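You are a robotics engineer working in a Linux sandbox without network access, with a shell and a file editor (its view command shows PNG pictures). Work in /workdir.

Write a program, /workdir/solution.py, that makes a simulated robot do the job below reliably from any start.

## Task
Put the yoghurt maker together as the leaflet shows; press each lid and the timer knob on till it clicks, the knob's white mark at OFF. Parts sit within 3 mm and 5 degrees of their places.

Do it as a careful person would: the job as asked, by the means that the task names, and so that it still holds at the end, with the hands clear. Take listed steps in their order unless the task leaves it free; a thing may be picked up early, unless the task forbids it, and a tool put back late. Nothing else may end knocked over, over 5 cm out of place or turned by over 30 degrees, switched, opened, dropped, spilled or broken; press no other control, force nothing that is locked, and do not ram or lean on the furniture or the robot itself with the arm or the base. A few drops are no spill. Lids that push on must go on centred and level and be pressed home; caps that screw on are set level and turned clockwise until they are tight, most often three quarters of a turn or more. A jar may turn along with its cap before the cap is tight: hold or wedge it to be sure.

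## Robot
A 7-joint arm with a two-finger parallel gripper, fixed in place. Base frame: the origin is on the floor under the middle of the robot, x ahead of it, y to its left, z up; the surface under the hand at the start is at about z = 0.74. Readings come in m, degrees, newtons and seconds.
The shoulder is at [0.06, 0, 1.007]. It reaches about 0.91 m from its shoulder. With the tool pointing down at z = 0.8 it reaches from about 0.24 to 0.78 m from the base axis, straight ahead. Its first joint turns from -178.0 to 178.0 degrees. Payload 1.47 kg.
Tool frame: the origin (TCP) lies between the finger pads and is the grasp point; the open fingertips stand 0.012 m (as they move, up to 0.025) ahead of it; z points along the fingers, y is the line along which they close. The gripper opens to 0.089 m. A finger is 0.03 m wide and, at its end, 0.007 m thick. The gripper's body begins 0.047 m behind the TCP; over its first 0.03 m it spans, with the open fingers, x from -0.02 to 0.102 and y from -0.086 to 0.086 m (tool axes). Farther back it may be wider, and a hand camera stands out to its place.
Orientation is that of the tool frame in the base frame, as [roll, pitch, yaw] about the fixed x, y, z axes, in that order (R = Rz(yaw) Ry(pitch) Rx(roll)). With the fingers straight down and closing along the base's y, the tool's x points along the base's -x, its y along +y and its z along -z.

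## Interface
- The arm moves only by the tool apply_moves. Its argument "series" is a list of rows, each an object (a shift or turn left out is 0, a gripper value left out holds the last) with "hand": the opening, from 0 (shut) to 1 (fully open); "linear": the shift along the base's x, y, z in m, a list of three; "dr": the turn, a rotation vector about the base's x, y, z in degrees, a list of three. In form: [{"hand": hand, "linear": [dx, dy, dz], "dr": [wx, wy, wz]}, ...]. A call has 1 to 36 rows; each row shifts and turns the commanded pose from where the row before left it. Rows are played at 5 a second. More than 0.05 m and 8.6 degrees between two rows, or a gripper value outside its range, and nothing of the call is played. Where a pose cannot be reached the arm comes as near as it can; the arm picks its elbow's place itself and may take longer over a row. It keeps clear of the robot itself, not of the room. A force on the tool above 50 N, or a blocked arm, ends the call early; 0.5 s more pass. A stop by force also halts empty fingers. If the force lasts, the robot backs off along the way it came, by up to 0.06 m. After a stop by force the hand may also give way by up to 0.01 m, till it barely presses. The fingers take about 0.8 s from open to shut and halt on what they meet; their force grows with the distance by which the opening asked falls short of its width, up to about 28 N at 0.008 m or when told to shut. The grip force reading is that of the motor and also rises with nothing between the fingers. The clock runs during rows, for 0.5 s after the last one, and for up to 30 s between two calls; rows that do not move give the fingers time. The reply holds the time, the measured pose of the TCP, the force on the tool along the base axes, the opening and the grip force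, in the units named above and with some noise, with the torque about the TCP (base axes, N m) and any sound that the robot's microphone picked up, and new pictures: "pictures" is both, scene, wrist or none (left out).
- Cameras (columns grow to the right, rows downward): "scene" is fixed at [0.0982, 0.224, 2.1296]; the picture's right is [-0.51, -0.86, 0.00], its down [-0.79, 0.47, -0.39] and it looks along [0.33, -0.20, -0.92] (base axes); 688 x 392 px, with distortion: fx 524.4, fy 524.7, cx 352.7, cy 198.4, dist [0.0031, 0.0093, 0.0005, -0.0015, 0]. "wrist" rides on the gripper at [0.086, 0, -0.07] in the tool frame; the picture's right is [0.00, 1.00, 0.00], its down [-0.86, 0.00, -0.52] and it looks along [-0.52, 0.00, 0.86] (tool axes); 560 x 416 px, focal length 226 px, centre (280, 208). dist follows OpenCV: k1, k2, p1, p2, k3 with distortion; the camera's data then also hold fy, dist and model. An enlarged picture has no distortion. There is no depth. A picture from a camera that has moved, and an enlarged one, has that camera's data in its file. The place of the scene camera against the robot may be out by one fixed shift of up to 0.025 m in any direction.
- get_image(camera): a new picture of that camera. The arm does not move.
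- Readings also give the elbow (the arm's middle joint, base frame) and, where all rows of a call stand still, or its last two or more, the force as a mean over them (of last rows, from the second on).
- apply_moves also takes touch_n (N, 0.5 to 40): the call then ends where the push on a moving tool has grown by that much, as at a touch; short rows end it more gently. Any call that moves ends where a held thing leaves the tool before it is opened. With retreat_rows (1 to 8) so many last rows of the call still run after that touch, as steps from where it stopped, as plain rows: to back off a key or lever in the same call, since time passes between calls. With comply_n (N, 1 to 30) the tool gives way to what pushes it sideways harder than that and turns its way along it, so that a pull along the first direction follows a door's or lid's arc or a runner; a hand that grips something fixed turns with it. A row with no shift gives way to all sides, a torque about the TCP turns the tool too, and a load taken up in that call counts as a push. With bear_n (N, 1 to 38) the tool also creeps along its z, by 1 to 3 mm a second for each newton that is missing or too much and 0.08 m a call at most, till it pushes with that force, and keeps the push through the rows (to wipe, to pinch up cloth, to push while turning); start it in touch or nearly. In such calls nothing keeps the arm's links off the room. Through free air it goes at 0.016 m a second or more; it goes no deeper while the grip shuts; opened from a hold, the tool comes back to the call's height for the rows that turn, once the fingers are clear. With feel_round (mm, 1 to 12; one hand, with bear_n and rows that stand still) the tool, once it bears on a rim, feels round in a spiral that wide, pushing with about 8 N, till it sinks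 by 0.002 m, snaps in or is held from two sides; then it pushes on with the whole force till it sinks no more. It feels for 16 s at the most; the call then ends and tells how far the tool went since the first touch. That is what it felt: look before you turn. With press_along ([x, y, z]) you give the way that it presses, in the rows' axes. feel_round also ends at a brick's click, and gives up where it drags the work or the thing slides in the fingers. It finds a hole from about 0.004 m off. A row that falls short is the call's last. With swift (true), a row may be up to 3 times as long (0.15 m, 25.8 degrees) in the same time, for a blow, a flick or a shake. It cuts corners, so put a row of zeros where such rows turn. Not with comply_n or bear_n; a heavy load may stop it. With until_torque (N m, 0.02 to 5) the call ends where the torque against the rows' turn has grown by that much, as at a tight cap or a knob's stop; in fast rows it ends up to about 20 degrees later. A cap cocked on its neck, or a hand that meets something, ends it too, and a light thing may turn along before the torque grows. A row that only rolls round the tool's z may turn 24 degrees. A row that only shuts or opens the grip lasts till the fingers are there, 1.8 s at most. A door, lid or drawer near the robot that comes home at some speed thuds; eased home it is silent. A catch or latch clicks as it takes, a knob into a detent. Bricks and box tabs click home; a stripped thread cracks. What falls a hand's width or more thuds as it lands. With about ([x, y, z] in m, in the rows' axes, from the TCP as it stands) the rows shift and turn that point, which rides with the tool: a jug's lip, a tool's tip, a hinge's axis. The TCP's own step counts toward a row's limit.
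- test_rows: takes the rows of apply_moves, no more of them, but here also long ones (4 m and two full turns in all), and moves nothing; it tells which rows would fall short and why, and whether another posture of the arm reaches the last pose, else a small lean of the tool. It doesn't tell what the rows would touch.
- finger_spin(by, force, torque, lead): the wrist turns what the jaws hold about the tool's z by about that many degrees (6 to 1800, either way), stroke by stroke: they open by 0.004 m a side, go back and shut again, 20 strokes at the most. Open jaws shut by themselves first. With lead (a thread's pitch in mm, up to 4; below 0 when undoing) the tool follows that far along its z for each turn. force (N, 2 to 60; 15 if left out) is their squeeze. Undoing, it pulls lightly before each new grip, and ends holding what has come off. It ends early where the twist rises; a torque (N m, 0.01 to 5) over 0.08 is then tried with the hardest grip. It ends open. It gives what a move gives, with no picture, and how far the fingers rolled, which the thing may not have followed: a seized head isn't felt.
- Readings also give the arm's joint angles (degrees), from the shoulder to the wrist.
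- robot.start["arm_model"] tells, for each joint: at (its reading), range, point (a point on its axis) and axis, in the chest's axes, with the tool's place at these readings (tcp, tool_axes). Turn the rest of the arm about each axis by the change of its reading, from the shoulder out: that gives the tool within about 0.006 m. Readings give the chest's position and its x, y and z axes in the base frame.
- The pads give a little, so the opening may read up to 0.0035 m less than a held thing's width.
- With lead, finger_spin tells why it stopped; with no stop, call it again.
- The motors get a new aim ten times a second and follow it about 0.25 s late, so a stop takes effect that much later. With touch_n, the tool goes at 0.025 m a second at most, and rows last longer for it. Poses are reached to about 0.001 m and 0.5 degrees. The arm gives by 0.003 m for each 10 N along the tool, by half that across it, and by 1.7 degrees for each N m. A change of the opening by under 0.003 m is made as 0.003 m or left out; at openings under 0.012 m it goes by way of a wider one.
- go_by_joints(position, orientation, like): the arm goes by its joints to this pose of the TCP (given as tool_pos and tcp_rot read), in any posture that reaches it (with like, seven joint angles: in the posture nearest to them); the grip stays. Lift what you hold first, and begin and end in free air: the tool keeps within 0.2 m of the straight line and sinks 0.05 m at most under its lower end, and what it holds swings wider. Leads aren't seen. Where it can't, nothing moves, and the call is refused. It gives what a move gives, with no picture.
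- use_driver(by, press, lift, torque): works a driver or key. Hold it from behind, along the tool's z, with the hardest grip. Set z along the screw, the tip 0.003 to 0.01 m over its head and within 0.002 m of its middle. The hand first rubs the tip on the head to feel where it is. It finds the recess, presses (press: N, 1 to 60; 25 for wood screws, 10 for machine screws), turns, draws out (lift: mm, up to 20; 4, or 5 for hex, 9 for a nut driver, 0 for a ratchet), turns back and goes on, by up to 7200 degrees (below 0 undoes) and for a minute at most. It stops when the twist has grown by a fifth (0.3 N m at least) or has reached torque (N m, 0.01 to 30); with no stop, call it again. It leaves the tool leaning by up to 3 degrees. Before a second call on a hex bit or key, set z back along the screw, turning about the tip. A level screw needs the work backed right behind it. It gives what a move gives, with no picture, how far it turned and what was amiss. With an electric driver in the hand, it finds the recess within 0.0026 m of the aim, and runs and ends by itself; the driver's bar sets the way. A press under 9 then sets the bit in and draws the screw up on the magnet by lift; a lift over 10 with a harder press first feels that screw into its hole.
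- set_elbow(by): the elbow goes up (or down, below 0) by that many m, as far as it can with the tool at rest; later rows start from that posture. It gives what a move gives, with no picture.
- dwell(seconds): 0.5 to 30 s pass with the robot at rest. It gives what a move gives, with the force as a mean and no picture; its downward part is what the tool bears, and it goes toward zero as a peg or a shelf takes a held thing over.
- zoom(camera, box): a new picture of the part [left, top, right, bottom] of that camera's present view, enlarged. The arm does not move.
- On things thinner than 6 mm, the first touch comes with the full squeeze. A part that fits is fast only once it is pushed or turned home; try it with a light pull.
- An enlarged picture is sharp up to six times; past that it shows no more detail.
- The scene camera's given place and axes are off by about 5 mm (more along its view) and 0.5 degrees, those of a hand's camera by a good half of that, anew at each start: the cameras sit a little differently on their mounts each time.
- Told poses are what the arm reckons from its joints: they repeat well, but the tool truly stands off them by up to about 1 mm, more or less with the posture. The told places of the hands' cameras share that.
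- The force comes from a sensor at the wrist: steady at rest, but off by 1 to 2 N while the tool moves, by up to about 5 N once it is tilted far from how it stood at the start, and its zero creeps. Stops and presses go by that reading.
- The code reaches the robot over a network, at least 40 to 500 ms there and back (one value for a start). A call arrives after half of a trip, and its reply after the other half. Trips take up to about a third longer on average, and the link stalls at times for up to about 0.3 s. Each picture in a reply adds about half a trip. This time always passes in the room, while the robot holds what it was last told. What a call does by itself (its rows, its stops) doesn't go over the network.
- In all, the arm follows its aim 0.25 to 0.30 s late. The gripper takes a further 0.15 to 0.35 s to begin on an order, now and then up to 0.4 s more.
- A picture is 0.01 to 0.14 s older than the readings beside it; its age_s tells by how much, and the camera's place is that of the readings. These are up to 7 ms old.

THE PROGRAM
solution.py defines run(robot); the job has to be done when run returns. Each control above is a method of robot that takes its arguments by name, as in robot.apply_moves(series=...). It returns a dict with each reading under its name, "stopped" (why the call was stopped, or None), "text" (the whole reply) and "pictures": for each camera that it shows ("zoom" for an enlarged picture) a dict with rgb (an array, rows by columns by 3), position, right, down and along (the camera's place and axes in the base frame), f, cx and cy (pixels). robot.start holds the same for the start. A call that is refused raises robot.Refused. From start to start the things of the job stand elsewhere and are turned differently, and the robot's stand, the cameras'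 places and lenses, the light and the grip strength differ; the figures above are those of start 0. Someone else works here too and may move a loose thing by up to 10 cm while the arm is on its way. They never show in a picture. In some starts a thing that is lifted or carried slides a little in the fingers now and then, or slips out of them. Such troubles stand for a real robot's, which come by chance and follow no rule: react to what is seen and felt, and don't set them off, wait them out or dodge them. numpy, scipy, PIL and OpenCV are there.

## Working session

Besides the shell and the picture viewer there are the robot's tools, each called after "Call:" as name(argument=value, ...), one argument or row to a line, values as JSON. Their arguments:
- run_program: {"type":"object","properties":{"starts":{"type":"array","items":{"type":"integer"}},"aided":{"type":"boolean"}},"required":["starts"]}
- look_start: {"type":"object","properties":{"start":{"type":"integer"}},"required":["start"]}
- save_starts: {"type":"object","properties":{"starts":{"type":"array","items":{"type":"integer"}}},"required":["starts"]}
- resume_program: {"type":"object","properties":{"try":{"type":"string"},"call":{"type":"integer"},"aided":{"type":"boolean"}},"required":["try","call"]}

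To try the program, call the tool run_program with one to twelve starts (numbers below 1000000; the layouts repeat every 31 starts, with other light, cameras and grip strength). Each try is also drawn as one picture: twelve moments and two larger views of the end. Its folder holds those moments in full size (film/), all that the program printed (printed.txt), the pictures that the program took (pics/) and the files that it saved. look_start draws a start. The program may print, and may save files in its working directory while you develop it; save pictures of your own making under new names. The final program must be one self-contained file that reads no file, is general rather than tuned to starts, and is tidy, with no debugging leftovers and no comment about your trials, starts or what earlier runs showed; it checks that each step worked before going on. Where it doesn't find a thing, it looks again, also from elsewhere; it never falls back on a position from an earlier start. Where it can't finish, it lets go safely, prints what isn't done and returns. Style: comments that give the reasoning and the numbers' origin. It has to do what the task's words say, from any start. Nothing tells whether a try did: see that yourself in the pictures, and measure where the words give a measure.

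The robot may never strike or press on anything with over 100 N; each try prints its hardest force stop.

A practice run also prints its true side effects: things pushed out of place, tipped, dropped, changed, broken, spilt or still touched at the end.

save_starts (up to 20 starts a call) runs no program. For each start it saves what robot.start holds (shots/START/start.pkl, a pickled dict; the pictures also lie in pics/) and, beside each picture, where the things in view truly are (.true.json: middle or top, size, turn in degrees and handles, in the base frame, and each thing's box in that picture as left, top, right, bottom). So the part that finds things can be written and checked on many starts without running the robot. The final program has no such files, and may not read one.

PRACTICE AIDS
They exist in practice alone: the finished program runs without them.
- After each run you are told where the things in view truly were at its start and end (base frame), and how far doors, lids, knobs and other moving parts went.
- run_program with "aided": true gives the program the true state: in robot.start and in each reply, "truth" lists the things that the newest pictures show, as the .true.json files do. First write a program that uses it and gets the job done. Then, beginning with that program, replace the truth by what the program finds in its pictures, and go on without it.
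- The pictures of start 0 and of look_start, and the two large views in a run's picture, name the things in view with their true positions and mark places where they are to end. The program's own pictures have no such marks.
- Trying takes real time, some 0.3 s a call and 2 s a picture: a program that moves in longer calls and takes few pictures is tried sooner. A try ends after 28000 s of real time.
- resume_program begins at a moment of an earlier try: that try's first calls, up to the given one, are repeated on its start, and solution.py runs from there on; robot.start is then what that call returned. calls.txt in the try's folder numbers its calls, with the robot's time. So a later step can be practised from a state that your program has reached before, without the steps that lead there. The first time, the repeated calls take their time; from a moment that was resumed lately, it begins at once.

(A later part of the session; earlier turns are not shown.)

Call:
run_program(
  starts=[0],
  aided=true,
)

```text
start 0: the program ran to its end; ended at 37 s after 34 calls; force stops 0; side effects: none; picture: runs/002_start0/film.png
truly, at the start (base frame, m): yoghurt maker base middle [0.603, 0.02, 0.773], turned -90.0 degrees; green jar rack middle [0.7, -0.222, 0.78], turned 177.0 degrees; glass yoghurt jar middle [0.359, -0.06, 0.775], turned 26.0 degrees; glass yoghurt jar middle [0.532, -0.21, 0.775], turned -66.0 degrees; glass yoghurt jar middle [0.505, -0.305, 0.775], turned 130.0 degrees; glass yoghurt jar middle [0.509, -0.405, 0.775], turned 99.0 degrees; glass yoghurt jar middle [0.666, -0.487, 0.775], turned 176.0 degrees; clear dome cover middle [0.701, 0.264, 0.789], turned -89.0 degrees; yellow jar lid middle [0.374, 0.125, 0.747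], turned 45.0 degrees; yellow jar lid middle [0.504, 0.21, 0.747], turned 30.0 degrees; yellow jar lid middle [0.495, 0.345, 0.747], turned 16.0 degrees; yellow jar lid middle [0.534, 0.434, 0.747], turned -77.0 degrees; yellow jar lid middle [0.663, 0.434, 0.747], turned 20.0 degrees; black timer knob middle [0.456, -0.168, 0.749], turned -146.0 degrees
truly, at the end (base frame, m): yoghurt maker base middle [0.603, 0.02, 0.773], turned -90.0 degrees; green jar rack middle [0.7, -0.222, 0.78], turned 177.0 degrees; glass yoghurt jar middle [0.399, -0.002, 0.775], turned 26.0 degrees; glass yoghurt jar middle [0.532, -0.21, 0.775], turned -66.0 degrees; glass yoghurt jar middle [0.505, -0.305, 0.775], turned 130.0 degrees; glass yoghurt jar middle [0.509, -0.405, 0.775], turned 99.0 degrees; glass yoghurt jar middle [0.666, -0.487, 0.775], turned 176.0 degrees; clear dome cover middle [0.701, 0.264, 0.789], turned -89.0 degrees; yellow jar lid middle [0.374, 0.125, 0.747], turned 45.0 degrees; yellow jar lid middle [0.504, 0.21, 0.747], turned 30.0 degrees; yellow jar lid middle [0.495, 0.345, 0.747], turned 16.0 degrees; yellow jar lid middle [0.534, 0.434, 0.747], turned -77.0 degrees; yellow jar lid middle [0.663, 0.434, 0.747], turned 20.0 degrees; black timer knob middle [0.456, -0.168, 0.749], turned -146.0 degrees
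, 0.434, 0.747], 'size': [0.059, 0.059, 0.014], 'yaw': 20.0, 'tilt': 0, 'foot_top_z': [0.74, 0.754]}, {'name': 'black timer knob', 'centre': [0.456, -0.168, 0.749], 'size': [0.029, 0.028, 0.019], 'yaw': -146.0, 'tilt': 0, 'foot_top_z': [0.74, 0.759]}]
t: 3.0
tool_pos: [0.6596, -0.0011, 1.0505]
tcp_rot: [-179.7, 10.2, 179.9]
wrist_force: [0.0, 0.1, 0.1]
moment: [-0.01, 0.01, -0.01]
finger_gap: 0.0887
grip_force: 0.0
joint angles: [19.3, 16.9, -23.3, 86.0, 7.2, 68.3, 175.5]
elbow: [0.1909, 0.0241, 1.2728]
joints allow a turn about the tool's z of: [0.0, -360.0]
chest position: [-0.0001, 0.0001, 1.0072]
chest axes: [[1.0, 0.0, 0.0], [0.0, 1.0, 0.0], [0.0, 0.0, 1.0]]
{'position': array([0.4976, 0.0205, 0.9897]), 'right': array([-1.3e-03,  1.0e+00, -8.0e-04]), 'down': array([0.8564, 0.0015, 0.5163]), 'along': array([ 5.163e-01,  1.000e-04, -8.564e-01]), 'f': 383.3, 'cx': 281.7, 'cy': 243.6, 'age_s': 0.096, 'rgb': (416, 560, 3)}
{'position': array([0.4976, 0.0205, 0.9897]), 'right': array([-1.3e-03,  1.0e+00, -8.0e-04]), 'down': array([0.8564, 0.0015, 0.5163]), 'along': array([ 5.163e-01,  1.000e-04, -8.564e-01]), 'f': 866.3, 'cx': 283.8, 'cy': 760.3, 'age_s': 0.106, 'rgb': (416, 560, 3)}
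{'position': array([ 0.5948, -0.2213,  0.9896]), 'right': array([-1.7e-03,  1.0e+00, -4.0e-04]), 'down': array([0.8564, 0.0018, 0.5164]), 'along': array([ 5.164e-01,  5.000e-04, -8.564e-01]), 'f': 442.2, 'cx': 282.0, 'cy': 243.2, 'age_s': 0.08, 'rgb': (416, 560, 3)}
{'position': array([ 0.3706, -0.1673,  0.92  ]), 'right': array([-1.3e-03,  1.0e+00, -2.0e-04]), 'down': array([0.8564, 0.0012, 0.5163]), 'along': array([ 5.163e-01,  5.000e-04, -8.564e-01]), 'f': 1317.4, 'cx': 285.8, 'cy': 315.9, 'age_s': 0.095, 'rgb': (416, 560, 3)}
{'position': array([0.5894, 0.2513, 0.9901]), 'right': array([-0.0028,  1.    ,  0.002 ]), 'down': array([0.8577, 0.0014, 0.5142]), 'along': array([ 0.5142,  0.0032, -0.8577]), 'f': 397.7, 'cx': 260.6, 'cy': 222.1, 'age_s': 0.093, 'rgb': (416, 560, 3)}
{'position': array([0.2821, 0.1118, 0.8899]), 'right': array([-0.0028,  1.    ,  0.0029]), 'down': array([0.8566, 0.001 , 0.516 ]), 'along': array([ 0.516 ,  0.0039, -0.8566]), 'f': 884.4, 'cx': 215.4, 'cy': 184.5, 'age_s': 0.102, 'rgb': (416, 560, 3)}
{'position': array([ 0.2666, -0.0729,  0.9294]), 'right': array([-0.0028,  1.    ,  0.0018]), 'down': array([0.8567, 0.0014, 0.5158]), 'along': array([ 0.5158,  0.003 , -0.8567]), 'f': 626.1, 'cx': 238.4, 'cy': 210.8, 'age_s': 0.092, 'rgb': (416, 560, 3)}
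```

```bash
cd /workdir; ls runs/002_start0 runs/002_start0/pics; cat runs/002_start0/calls.txt | cut -c1-200 | head -50
```

```text
runs/002_start0:
calls.txt
film
film.png
pics
printed.txt
solution.py

runs/002_start0/pics:
000_scene.json
000_scene.png
000_wrist.json
000_wrist.png
002_wrist.json
002_wrist.png
003_zoom.json
003_zoom.png
004_zoom.json
004_zoom.png
005_zoom.json
005_zoom.png
006_zoom.json
006_zoom.png
008_zoom.json
008_zoom.png
010_wrist.json
010_wrist.png
011_zoom.json
011_zoom.png
012_zoom.json
012_zoom.png
015_wrist.json
015_wrist.png
016_zoom.json
016_zoom.png
019_wrist.json
019_wrist.png
020_zoom.json
020_zoom.png
024_wrist.json
024_wrist.png
026_zoom.json
026_zoom.png
029_wrist.json
029_wrist.png
030_zoom.json
030_zoom.png
036_wrist.json
036_wrist.png
037_zoom.json
037_zoom.png
039_scene.json
039_scene.png
040_zoom.json
040_zoom.png
1 3.0 s apply_moves
2 3.4 s get_image
3 3.9 s zoom
4 4.3 s zoom
5 4.8 s zoom
6 5.2 s zoom
7 5.6 s zoom
8 8.2 s apply_moves
9 8.5 s get_image
10 9.0 s zoom
11 9.4 s zoom
12 11.6 s apply_moves
13 11.8 s get_image
14 12.3 s zoom
15 14.6 s apply_moves
16 16.0 s apply_moves
17 16.3 s get_image
18 16.8 s zoom
19 18.2 s apply_moves
20 21.5 s apply_moves
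21 21.8 s get_image
22 22.3 s zoom
23 24.9 s apply_moves
24 26.3 s apply_moves
25 26.7 s get_image
26 27.2 s zoom
27 29.6 s apply_moves
28 31.6 s apply_moves
29 33.0 s apply_moves
30 33.3 s get_image
31 33.8 s zoom
32 36.2 s apply_moves
33 36.5 s get_image
34 36.9 s zoom
```

View /workdir/runs/002_start0/film.png

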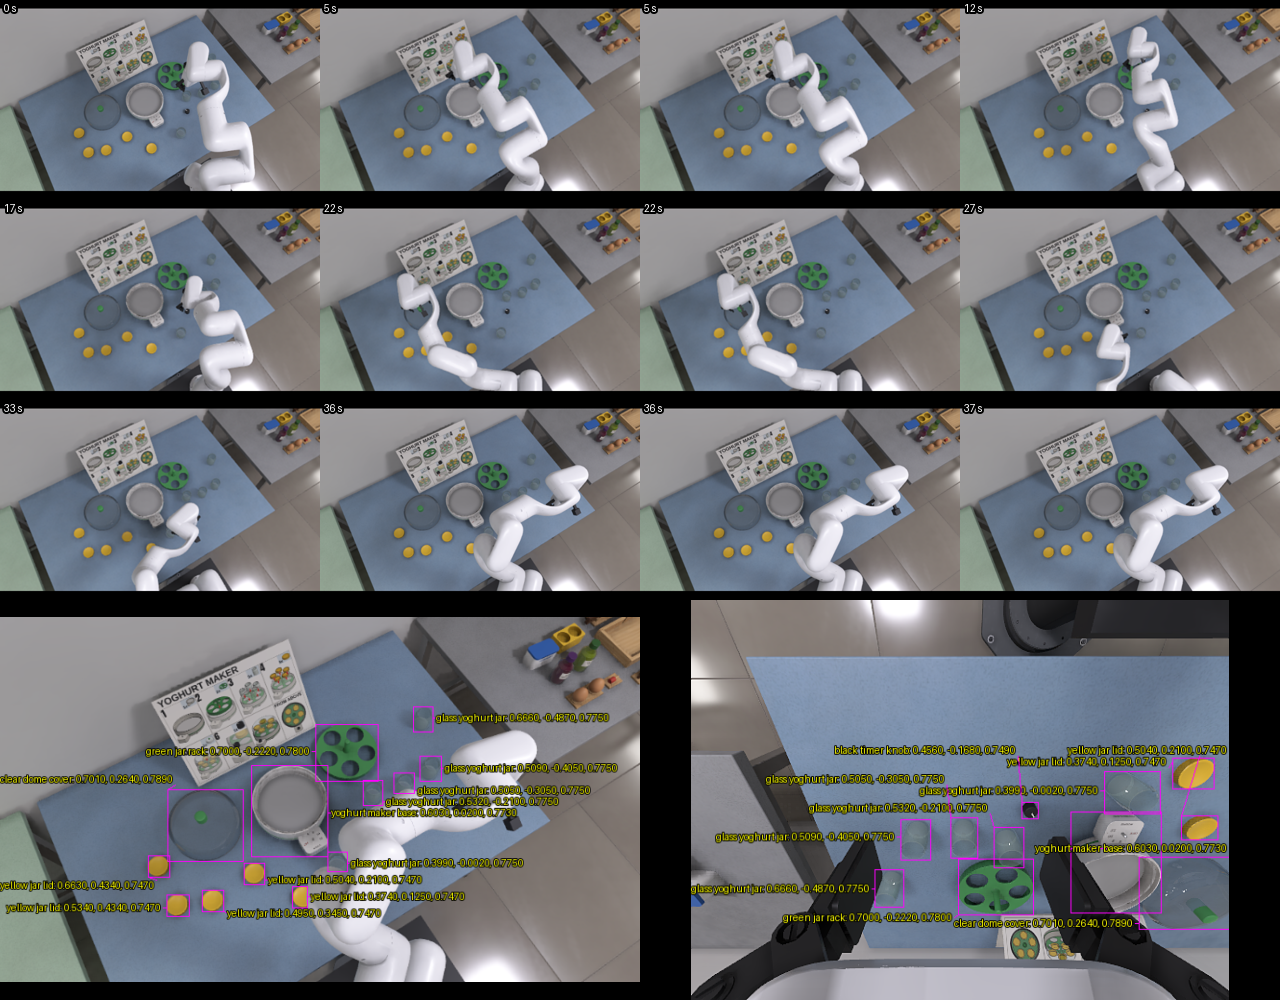

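```bash
cd /workdir; cat > dev/mont.py <<'EOF'
import sys,cv2,numpy as np
# usage: mont.py out cols scale files...   (prefix r: rotates by 180)
out=sys.argv[1]; cols=int(sys.argv[2]); sc=float(sys.argv[3]); ims=[]
for f in sys.argv[4:]:
    rot=f.startswith('r:'); f=f[2:] if rot else f
    im=cv2.imread(f)
    if rot: im=im[::-1,::-1].copy()
    im=cv2.resize(im,None,fx=sc,fy=sc,interpolation=cv2.INTER_AREA if sc<1 else cv2.INTER_CUBIC)
    cv2.putText(im,f.split('/')[-1],(3,12),0,0.4,(0,0,255),1); ims.append(im)
h=max(i.shape[0] for i in ims); w=max(i.shape[1] for i in ims)
rows=(len(ims)+cols-1)//cols; M=np.zeros((rows*h,cols*w,3),np.uint8)
for k,i in enumerate(ims): M[k//cols*h:k//cols*h+i.shape[0],k%cols*w:k%cols*w+i.shape[1]]=i
cv2.imwrite(out,M)
EOF
P=runs/002_start0/pics; python3 dev/mont.py v/a.png 2 1.0 r:$P/002_wrist.png r:$P/003_zoom.png r:$P/008_zoom.png r:$P/006_zoom.png  $P/040_zoom.png; python3 dev/mont.py v/b.png 3 1.0 $P/010_wrist.png $P/011_zoom.png $P/012_zoom.png $P/016_zoom.png $P/020_zoom.png $P/026_zoom.png $P/030_zoom.png $P/036_wrist.png $P/037_zoom.png
```

```text
(no output)
```

View /workdir/v/a.png

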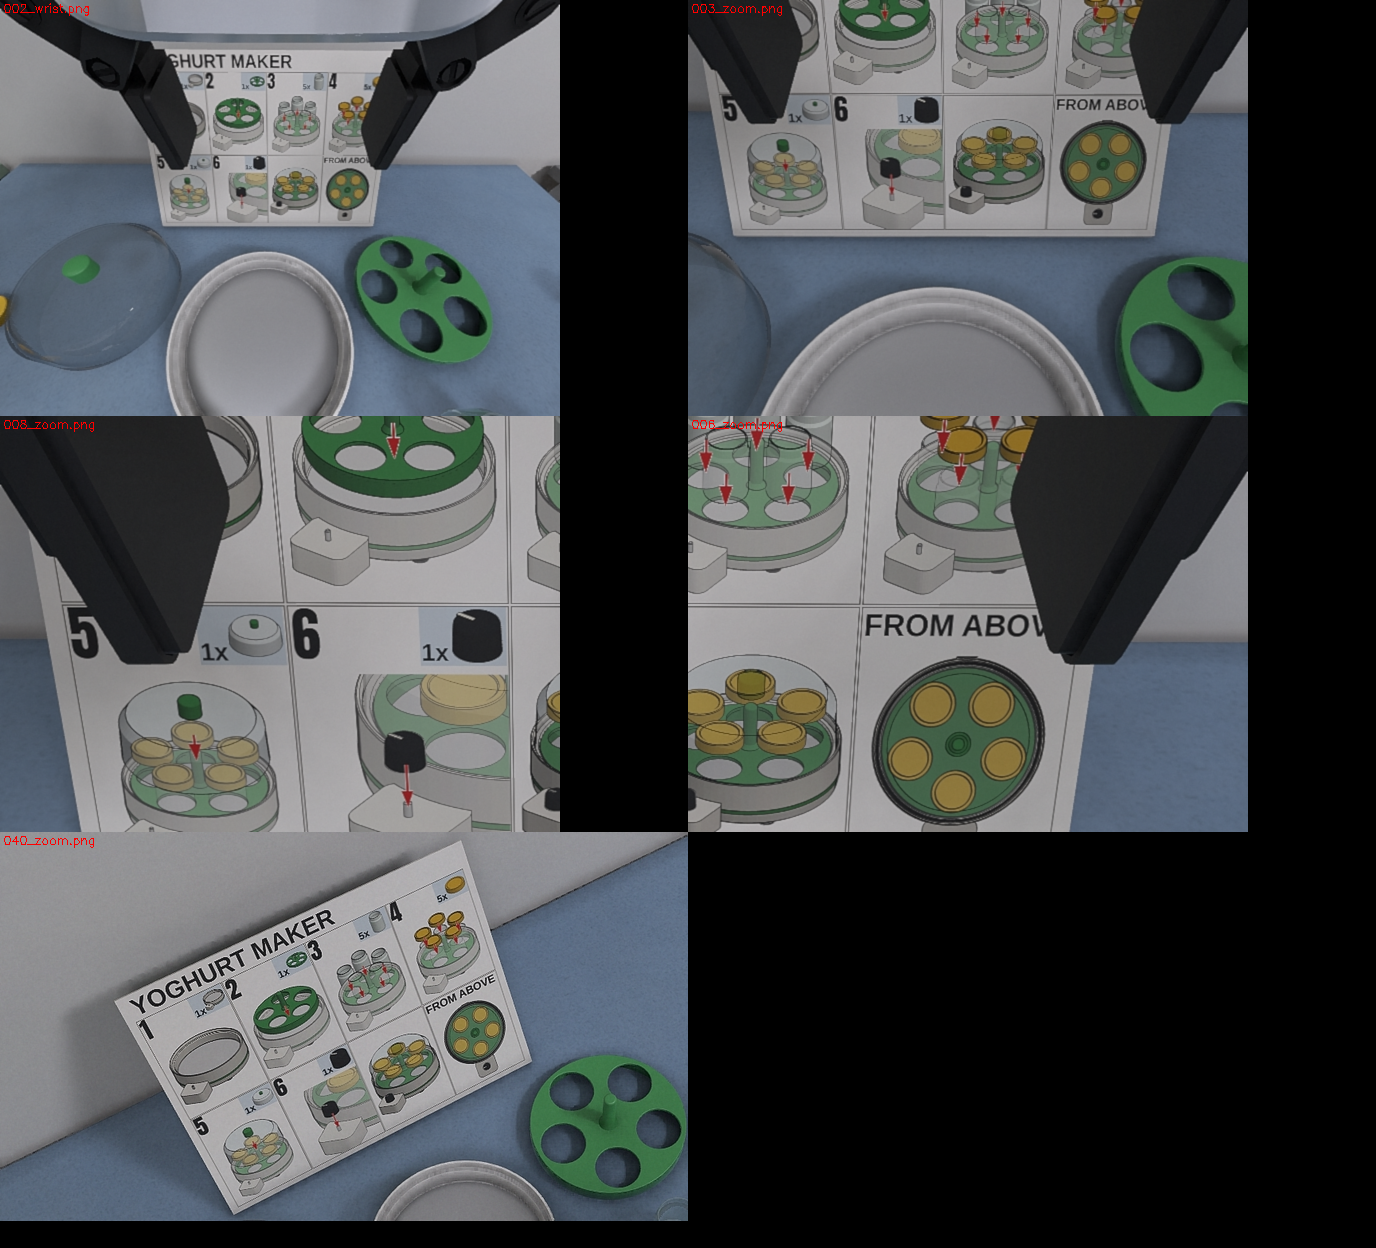

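View /workdir/v/b.png

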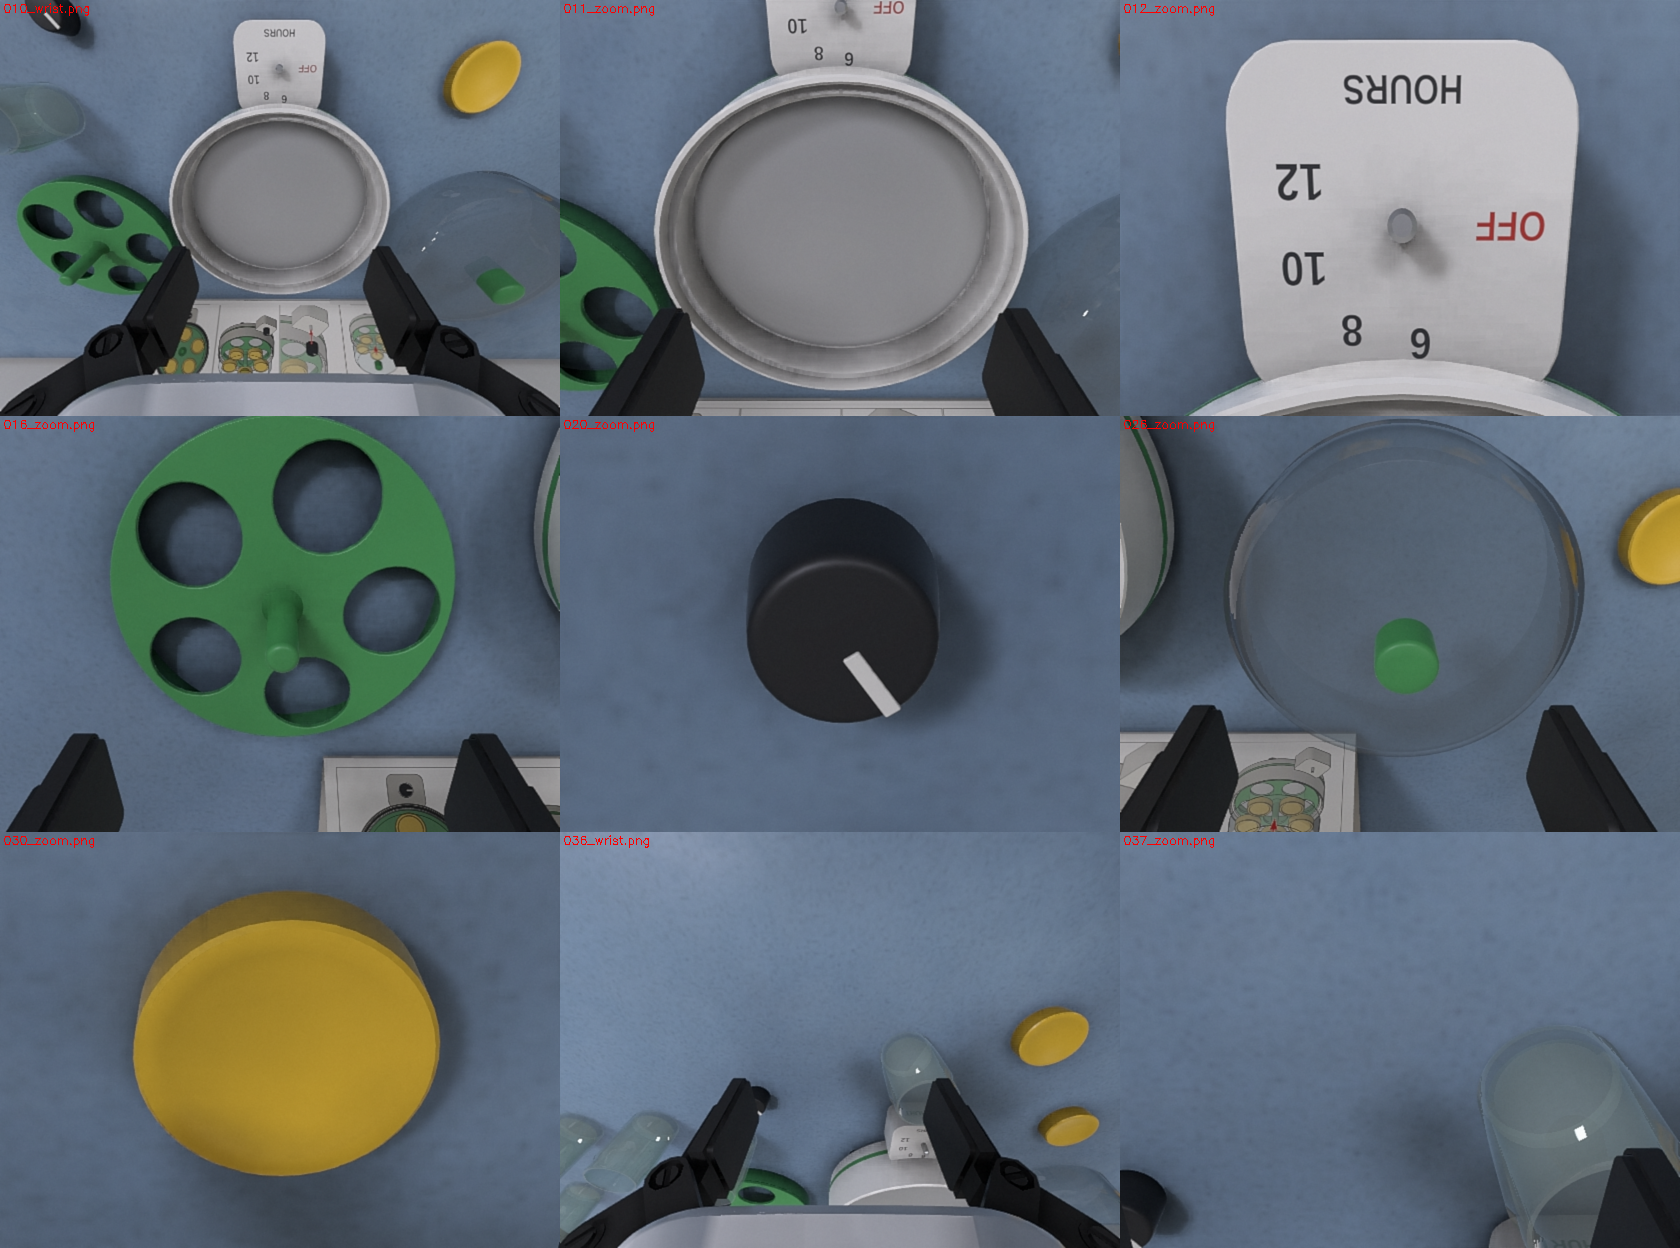

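```bash
cd /workdir; cat > dev/common.py <<'EOF'
import numpy as np, cv2, pickle, time
from scipy.spatial.transform import Rotation as Rot
def R_of(rpy): return Rot.from_euler('xyz', rpy, degrees=True).as_matrix()
def down(yaw=0.0, tilt=0.0):
    # yaw: direction of tool x (camera side); tilt>0: fingers lean toward the camera side
    return Rot.from_euler('z', yaw, degrees=True).as_matrix() @ Rot.from_euler('y', -tilt, degrees=True).as_matrix() @ np.diag([1.,-1,-1])
class Arm:
    def __init__(s, robot):
        s.r=robot; s.hand=1.0; s.take(robot.start)
    def take(s,r):
        s.last=r; s.p=np.array(r['tool_pos']); s.R=R_of(r['tcp_rot']); s.q=np.array(r['joint angles']); return r
    def rows(s,p,R,step=0.045,ang=8.0):
        d=np.array(p)-s.p; w=Rot.from_matrix(R@s.R.T).as_rotvec(degrees=True)
        n=int(max(1,np.ceil(np.linalg.norm(d)/step),np.ceil(np.linalg.norm(w)/ang)))
        return [dict(hand=s.hand,linear=list(map(float,d/n)),dr=list(map(float,w/n))) for _ in range(n)]
    def go(s,p,R=None,step=0.045,**k):
        R=s.R if R is None else R
        rows=s.rows(p,R,step)
        while rows:
            s.take(s.r.apply_moves(series=rows[:36],**k)); rows=rows[36:]
            if s.last['stopped']: print('STOP',s.last['stopped']); break
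        print('go',np.round(p,4),'err',np.round((s.p-p)*1000,1),np.round(Rot.from_matrix(s.R@R.T).as_rotvec(degrees=True),2),s.q)
        return s.last
    def unwind(s):
        w=s.q[6]; n=int(abs(w)/8)+1
        s.take(s.r.apply_moves(series=[dict(dr=[0,0,float(w/n)])]*n))
    def grip(s,h,n=1):
        s.hand=h
        return s.take(s.r.apply_moves(series=[dict(hand=h)]*n))
    def cam(s):
        c=np.sqrt(1-0.5155**2)
        return dict(position=s.p+s.R@[0.086,0,-0.07],right=s.R@[0,1,0],down=s.R@[-c,0,-0.5155],along=s.R@[-0.5155,0,c],f=225.8,cx=280,cy=208)
    def zoom(s,P,r):
        c=s.cam(); uv=proj(c,P); z=(np.asarray(P)-c['position'])@c['along']; h=min(208,max(35,c['f']*r/z)); w=h*560/416
        u=np.clip(uv[0],w,560-w); v=np.clip(uv[1],h,416-h)
        return s.r.zoom(camera='wrist',box=[int(u-w),int(v-h),int(u+w),int(v+h)])['pictures']['zoom']
def proj(c,P):
    d=np.asarray(P,float)-c['position']; z=d@c['along']
    return np.stack([c['cx']+c['f']*(d@c['right'])/z, c['cy']+c['f']*(d@c['down'])/z],-1)
EOF
cat dev/common.py > solution.py; cat >> solution.py <<'EOF'
def run(robot):
    a=Arm(robot)
    a.go([0.55,0.0,1.05])
    # leaflet
    a.go([0.70,-0.03,1.02],down(185,-15))
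    robot.get_image(camera='wrist')
    robot.zoom(camera='wrist',box=[160,140,290,236])
    robot.zoom(camera='wrist',box=[230,140,360,236])
    a.go([0.55,0.0,1.05],down(180+10,0))
    a.unwind()
    b=np.array([0.603+0.029,0.02,0.78]); sp=np.array([0.496,0.02,0.80])
    for yaw in (0,90,150,60,-30,-90,-150,-60):
        a.go([b[0],b[1],0.93],down(yaw)); 
        if yaw in (0,90,150,-90,-150): a.zoom(b,0.125)
    for yaw in (0,90,150,60,-30,-90,-150,-60):
        a.go([sp[0],sp[1],0.85],down(yaw)); 
        if yaw in (0,90,150,-90,-150): a.zoom(sp,0.045); a.zoom(sp,0.01)
    a.go([sp[0],sp[1],0.93],down(0))
    k=np.array([0.7,-0.222,0.77])
    for yaw in (0,90,0,-90,-150,-60):
        a.go([k[0]-0.02,k[1],0.90],down(yaw)); 
        if yaw in (90,-90,-150,-60): a.zoom(k,0.11)
    robot.get_image(camera='wrist')
    a.go([0.55,-0.2,0.95],down(0))
    robot.get_image(camera='wrist')
EOF
```

```text
(no output)
```

Call:
run_program(
  starts=[0],
)

```text
start 0: the program ran to its end; ended at 91 s after 52 calls; force stops 0; side effects: none; picture: runs/003_start0/film.png
truly, at the start (base frame, m): yoghurt maker base middle [0.603, 0.02, 0.773], turned -90.0 degrees; green jar rack middle [0.7, -0.222, 0.78], turned 177.0 degrees; glass yoghurt jar middle [0.359, -0.06, 0.775], turned 26.0 degrees; glass yoghurt jar middle [0.532, -0.21, 0.775], turned -66.0 degrees; glass yoghurt jar middle [0.505, -0.305, 0.775], turned 130.0 degrees; glass yoghurt jar middle [0.509, -0.405, 0.775], turned 99.0 degrees; glass yoghurt jar middle [0.666, -0.487, 0.775], turned 176.0 degrees; clear dome cover middle [0.701, 0.264, 0.789], turned -89.0 degrees; yellow jar lid middle [0.374, 0.125, 0.747], turned 45.0 degrees; yellow jar lid middle [0.504, 0.21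, 0.747], turned 30.0 degrees; yellow jar lid middle [0.495, 0.345, 0.747], turned 16.0 degrees; yellow jar lid middle [0.534, 0.434, 0.747], turned -77.0 degrees; yellow jar lid middle [0.663, 0.434, 0.747], turned 20.0 degrees; black timer knob middle [0.456, -0.168, 0.749], turned -146.0 degrees
truly, at the end (base frame, m): yoghurt maker base middle [0.603, 0.02, 0.773], turned -90.0 degrees; green jar rack middle [0.7, -0.222, 0.78], turned 177.0 degrees; glass yoghurt jar middle [0.359, -0.06, 0.775], turned 26.0 degrees; glass yoghurt jar middle [0.532, -0.21, 0.775], turned -66.0 degrees; glass yoghurt jar middle [0.505, -0.305, 0.775], turned 130.0 degrees; glass yoghurt jar middle [0.509, -0.405, 0.775], turned 99.0 degrees; glass yoghurt jar middle [0.666, -0.487, 0.775], turned 176.0 degrees; clear dome cover middle [0.701, 0.264, 0.789], turned -89.0 degrees; yellow jar lid middle [0.374, 0.125, 0.747], turned 45.0 degrees; yellow jar lid middle [0.504, 0.21, 0.747], turned 30.0 degrees; yellow jar lid middle [0.495, 0.345, 0.747], turned 16.0 degrees; yellow jar lid middle [0.534, 0.434, 0.747], turned -77.0 degrees; yellow jar lid middle [0.663, 0.434, 0.747], turned 20.0 degrees; black timer knob middle [0.456, -0.168, 0.749], turned -146.0 degrees; leaflet middle [0.929, 0.02, 0.873], turned -90.0 degrees
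-0.1] [-141.1  -28.   134.5   94.7   21.7   66.3 -102. ]
go [0.632 0.02  0.93 ] err [0.3 0.5 1.4] [0.14 0.04 0.2 ] [-149.4  -25.   145.4   94.6   15.5   65.2 -158.2]
go [0.632 0.02  0.93 ] err [ 0.3  0.7 -0.1] [ 0.19  0.12 -0.5 ] [-136.9  -30.8  128.5   94.    25.9   68.   -74. ]
go [0.632 0.02  0.93 ] err [ 0.  -1.2 -0.1] [ 0.15  0.26 -0.  ] [-128.6  -39.3  114.1   92.9   37.3   72.9    8.6]
go [0.632 0.02  0.93 ] err [ 0.3 -0.5 -0.3] [-0.  0.  0.] [-124.6  -46.7  104.9   92.4   46.1   77.5   64. ]
go [0.632 0.02  0.93 ] err [-0.1  0.4  0. ] [-0.09 -0.05  0.1 ] [-122.7  -54.7   97.    91.5   54.6   83.4  120. ]
go [0.632 0.02  0.93 ] err [ 0.1 -0.1  0.4] [-0.   0.  -0.1] [-126.1  -43.   109.1   92.8   41.9   75.    36.3]
go [0.496 0.02  0.85 ] err [ 0.1  0.5 -1.7] [ 0.1 -0.1  0.2] [-99.8 -20.  101.  132.5  27.6  46.9 -17.9]
go [0.496 0.02  0.85 ] err [0.5 0.7 0.1] [ 0.1 -0.1 -0.1] [-111.6   -9.1  113.8  133.4   12.3   43.4  -96.3]
go [0.496 0.02  0.85 ] err [-1.  -0.8  0.3] [ 0.21 -0.24  0.2 ] [-118.3   -6.7  120.5  133.8    8.8   42.9 -154.3]
go [0.496 0.02  0.85 ] err [ 0.6  0.6 -0.3] [ 0.05  0.09 -0.4 ] [-109.   -10.9  111.1  133.    14.8   44.1  -67.9]
go [0.496 0.02  0.85 ] err [0.4 1.1 0.5] [ 0.21 -0.24 -0.1 ] [-96.9 -26.9  96.9 131.7  35.8  50.6   6.4]
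go [0.496 0.02  0.85 ] err [ 0.4 -0.5 -0.1] [-0.   0.3  0.1] [-96.1 -40.3  92.9 129.8  48.6  59.4  57.3]
go [0.496 0.02  0.85 ] err [-0.9  1.3 -0.4] [-0.09 -0.05  0.  ] [-95.4 -51.5  89.2 129.2  58.   67.2 111.7]
go [0.496 0.02  0.85 ] err [-0.2 -0.1 -0.5] [0.22 0.01 0.1 ] [-96.3 -33.6  94.8 130.9  42.9  54.7  31.1]
go [0.496 0.02  0.93 ] err [ 0.2 -1.3 -0.1] [-0.  -0.4 -0. ] [-78.9 -20.1  76.4 127.1  22.8  59.5 -15.2]
go [ 0.68  -0.222  0.9  ] err [0.7 1.9 0.7] [-0.   0.3  0.1] [-170.6  -53.2  127.6   65.4   40.2   79.   -38. ]
go [ 0.68  -0.222  0.9  ] err [-1.3 -1.2 -1.2] [-0.  -0.1 -0.3] [-171.7  -51.3  130.8   67.1   37.5   76.8 -127.2]
go [ 0.68  -0.222  0.9  ] err [ 0.7 -0.4  0.2] [0.  0.  0.2] [-167.5  -57.4  118.6   65.2   48.3   82.   -41.3]
go [ 0.68  -0.222  0.9  ] err [-1.4 -0.1 -0.3] [-0.  -0.2 -0.3] [-164.   -63.2  107.3   65.7   58.7   86.6   45.7]
go [ 0.68  -0.222  0.9  ] err [ 0.7 -0.2 -0.1] [0.09 0.05 0.3 ] [-164.   -66.7  102.1   63.8   64.    90.2  104.4]
go [ 0.68  -0.222  0.9  ] err [-0.1  0.4  0.5] [-0.14  0.04 -0.  ] [-165.2  -61.1  111.3   65.    54.8   85.1   16.9]
go [ 0.55 -0.2   0.95] err [ 0.2 -0.7 -1. ] [0.1 0.1 0.1] [-139.4  -36.7  101.3  102.5   37.7   73.3  -48. ]
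```

```bash
cd /workdir; head -8 runs/003_start0/printed.txt; P=runs/003_start0/pics; ls $P/*.png | xargs -n1 basename | tr '\n' ' '; python3 dev/mont.py v/a.png 4 0.75 $(ls $P/*.png | tail -n +3 | head -24)
```

```text
go [0.55 0.   1.05] err [0.  0.4 0.1] [-0.1 -0.1  0. ] [-110.6  -52.9   73.4   96.8   50.7   98.8  143.8]
go [ 0.7  -0.03  1.02] err [ 0.  -0.3  0.5] [-0.03  0.3   0.  ] [-132.2  -55.1   91.1   80.7   64.6   83.   140.9]
go [0.55 0.   1.05] err [0.2 0.1 0. ] [ 0.33 -0.75 -0.2 ] [-109.2  -50.6   74.2   97.9   49.2   96.5  134.9]
go [0.632 0.02  0.93 ] err [ 0.2  0.7 -0.8] [0.1 0.1 0.1] [-131.   -35.8  119.2   93.5   32.9   70.6  -18.8]
go [0.632 0.02  0.93 ] err [-0.1 -0.8  0.4] [ 0.2 -0.2 -0.1] [-141.1  -28.   134.5   94.7   21.7   66.3 -102. ]
go [0.632 0.02  0.93 ] err [0.3 0.5 1.4] [0.14 0.04 0.2 ] [-149.4  -25.   145.4   94.6   15.5   65.2 -158.2]
go [0.632 0.02  0.93 ] err [ 0.3  0.7 -0.1] [ 0.19  0.12 -0.5 ] [-136.9  -30.8  128.5   94.    25.9   68.   -74. ]
go [0.632 0.02  0.93 ] err [ 0.  -1.2 -0.1] [ 0.15  0.26 -0.  ] [-128.6  -39.3  114.1   92.9   37.3   72.9    8.6]
000_scene.png 000_wrist.png 003_wrist.png 005_zoom.png 006_zoom.png 011_zoom.png 014_zoom.png 016_zoom.png 022_zoom.png 024_zoom.png 028_zoom.png 029_zoom.png 032_zoom.png 033_zoom.png 035_zoom.png 036_zoom.png 042_zoom.png 043_zoom.png 045_zoom.png 046_zoom.png 053_zoom.png 057_zoom.png 060_zoom.png 062_zoom.png 063_wrist.png 066_wrist.png 
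```

View /workdir/v/a.png

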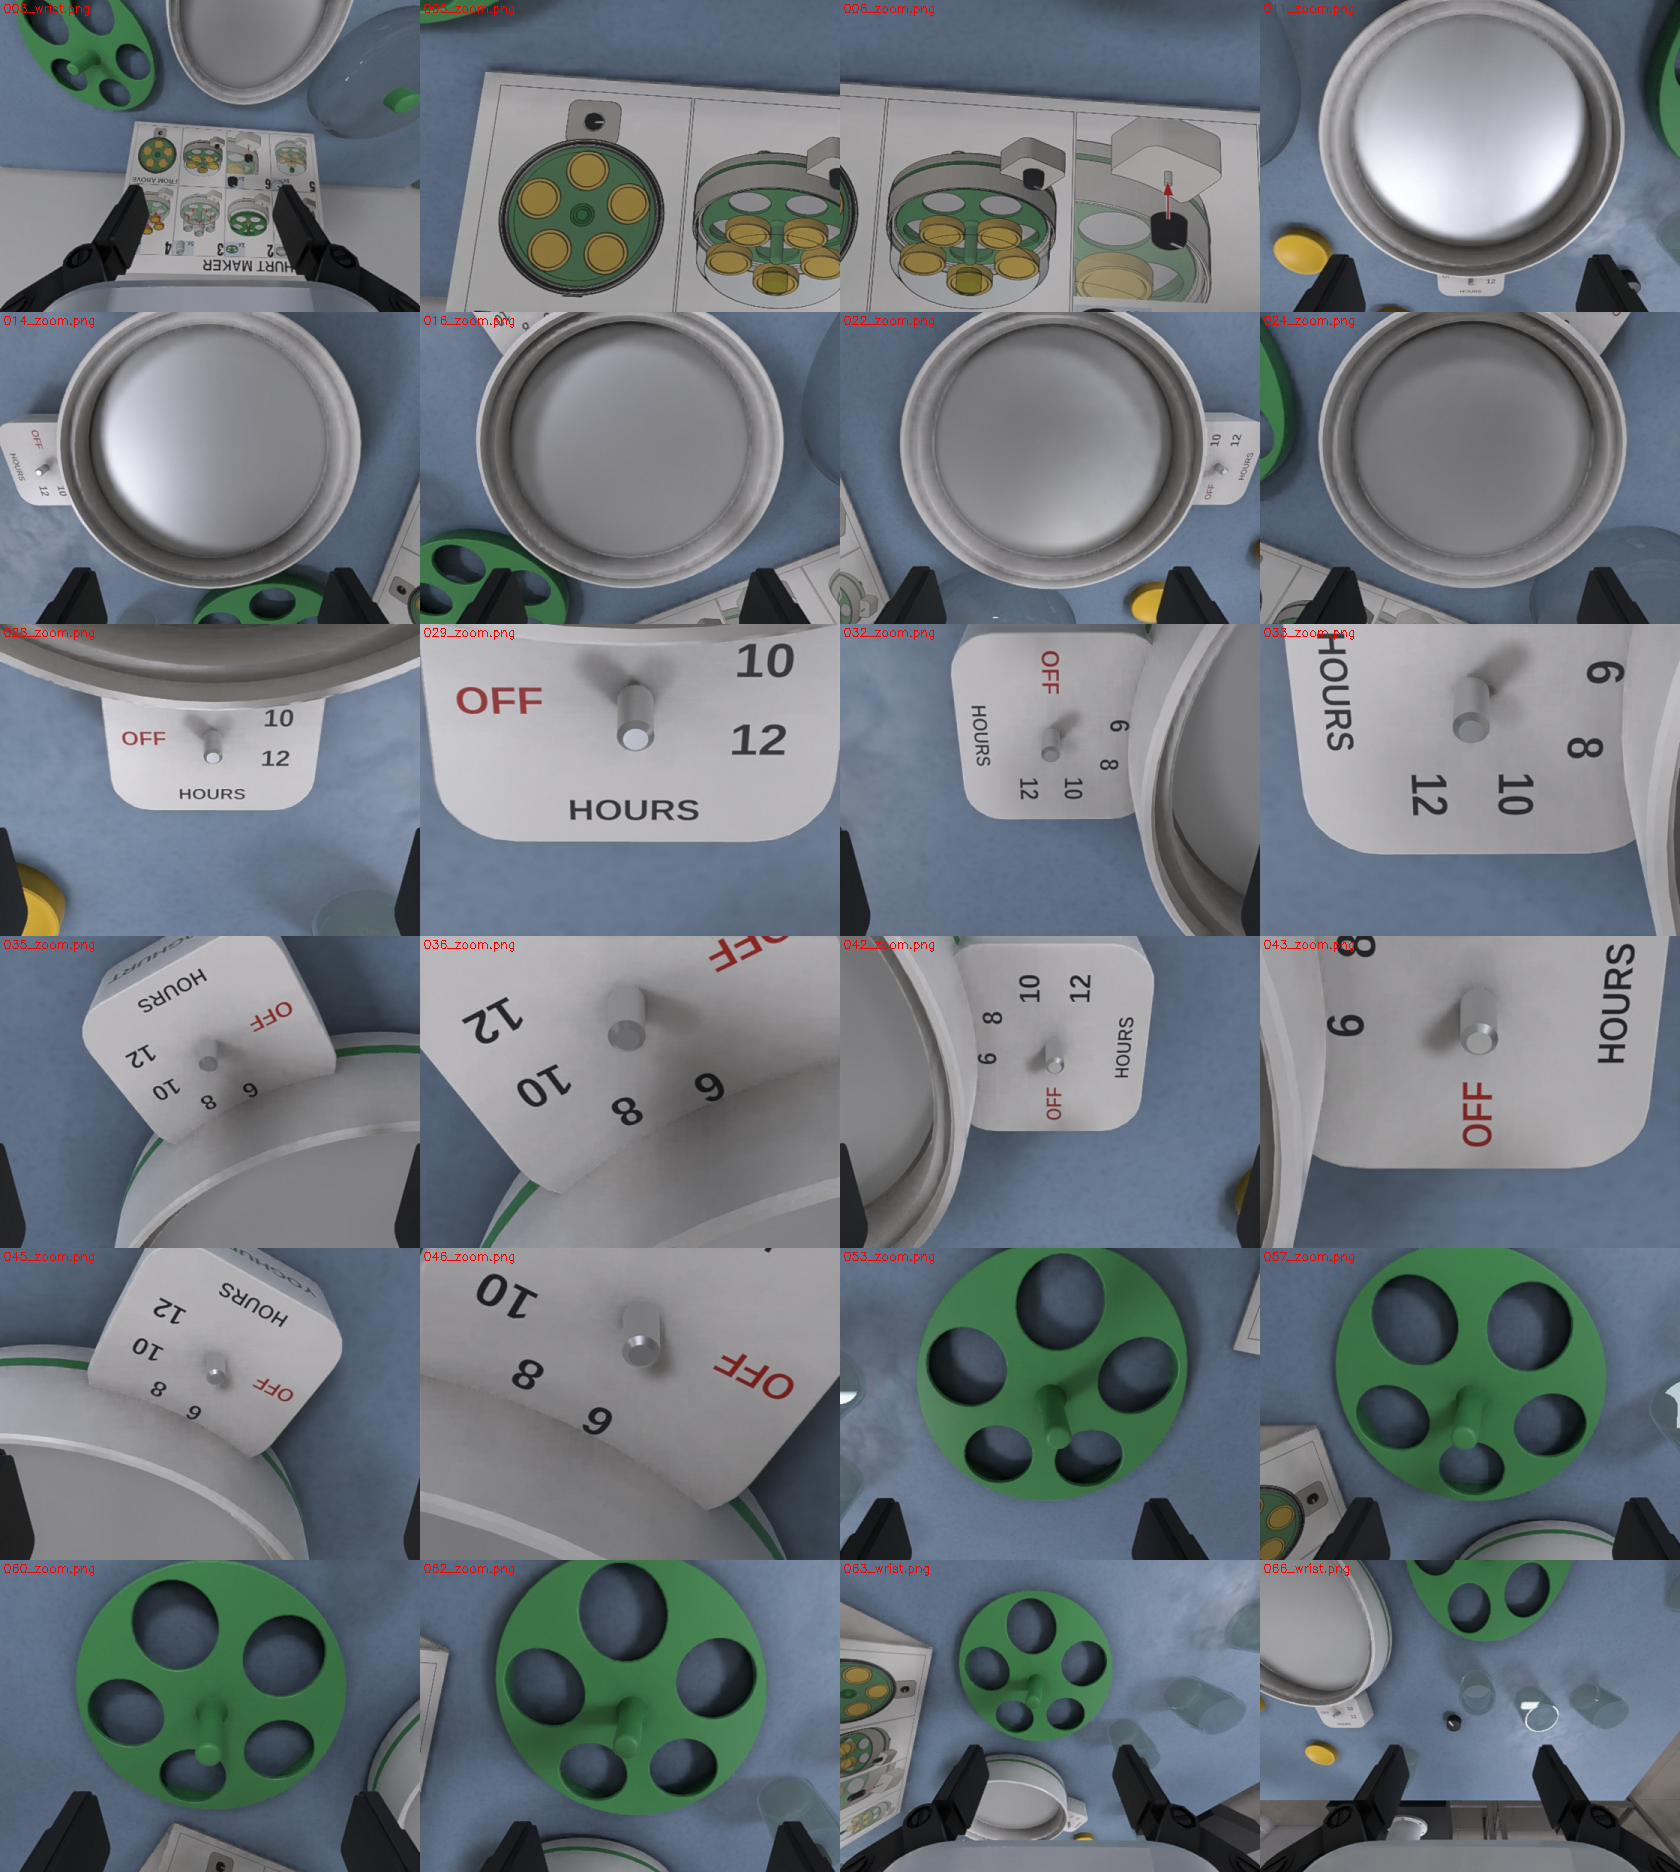

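```bash
cd /workdir; cat > dev/off.py <<'EOF'
import numpy as np, cv2, json, glob
from scipy.spatial.transform import Rotation as Rot
from scipy.optimize import least_squares
from scipy import ndimage as ndi
S=0.5155; C=np.sqrt(1-S*S)
MP=np.array([0.086,0,-0.07]); MR=np.array([[0,1,0],[-C,0,-S],[-S,0,C]])
def load(f):
    f=f.replace('.png','').replace('.json','')
    d=json.load(open(f+'.json')); d={k:(np.array(v) if isinstance(v,list) else v) for k,v in d.items()}
    d['rgb']=cv2.imread(f+'.png')[:,:,::-1].copy()
    A=np.array([d['right'],d['down'],d['along']]); u,_,vt=np.linalg.svd(A); d['A']=u@vt
    d['Rt']=d['A'].T@MR; d['tp']=d['position']-d['Rt']@MP
    return d
def cam(v,m):
    return v['position']+v['Rt']@m[:3], MR@Rot.from_rotvec(m[3:6]).as_matrix().T@v['Rt'].T
def proj(v,P,m=np.zeros(7)):
    p,A=cam(v,m); d=(np.asarray(P)-p)@A.T; f=v['f']*(1+(m[6] if len(m)>6 else 0))
    return np.stack([v['cx']+f*d[...,0]/d[...,2],v['cy']+f*d[...,1]/d[...,2]],-1)
def toplane(v,uv,z,m=np.zeros(7)):
    p,A=cam(v,m); uv=np.asarray(uv,float); f=v['f']*(1+(m[6] if len(m)>6 else 0))
    r=np.stack([(uv[...,0]-v['cx'])/f,(uv[...,1]-v['cy'])/f,np.ones(uv.shape[:-1])],-1)@A
    return p+r*((z-p[2])/r[...,2])[...,None]
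def rect(v,c,half,z,res,m=np.zeros(7)):
    g=np.arange(-half,half,res)+res/2
    X,Y=np.meshgrid(c[0]-g,c[1]-g,indexing='ij')
    uv=proj(v,np.stack([X,Y,np.full_like(X,z)],-1),m).astype(np.float32)-0.5
    return cv2.remap(v['rgb'],uv[...,0],uv[...,1],cv2.INTER_CUBIC),X,Y
EOF
python3 - <<'EOF'
import sys; sys.path.insert(0,'dev')
from off import *
P='runs/003_start0/pics/'
v=load('start0/pics/000_wrist'); print(v['tp'],Rot.from_matrix(v['Rt']).as_euler('xyz',degrees=True))
vs=[load(P+f'{n:03d}_zoom') for n in (28,32,35,42,45)]
ims=[]
for z in (0.78,0.785):
    ims.append(np.hstack([rect(v,[0.496,0.02],0.045,z,0.0003)[0] for v in vs]))
cv2.imwrite('v/a.png',np.vstack(ims)[:,:,::-1])
EOF
```

```text
[ 0.47312111 -0.16175204  1.08942638] [ 1.79862504e+02  1.74419770e-02 -1.79946729e+02]
```

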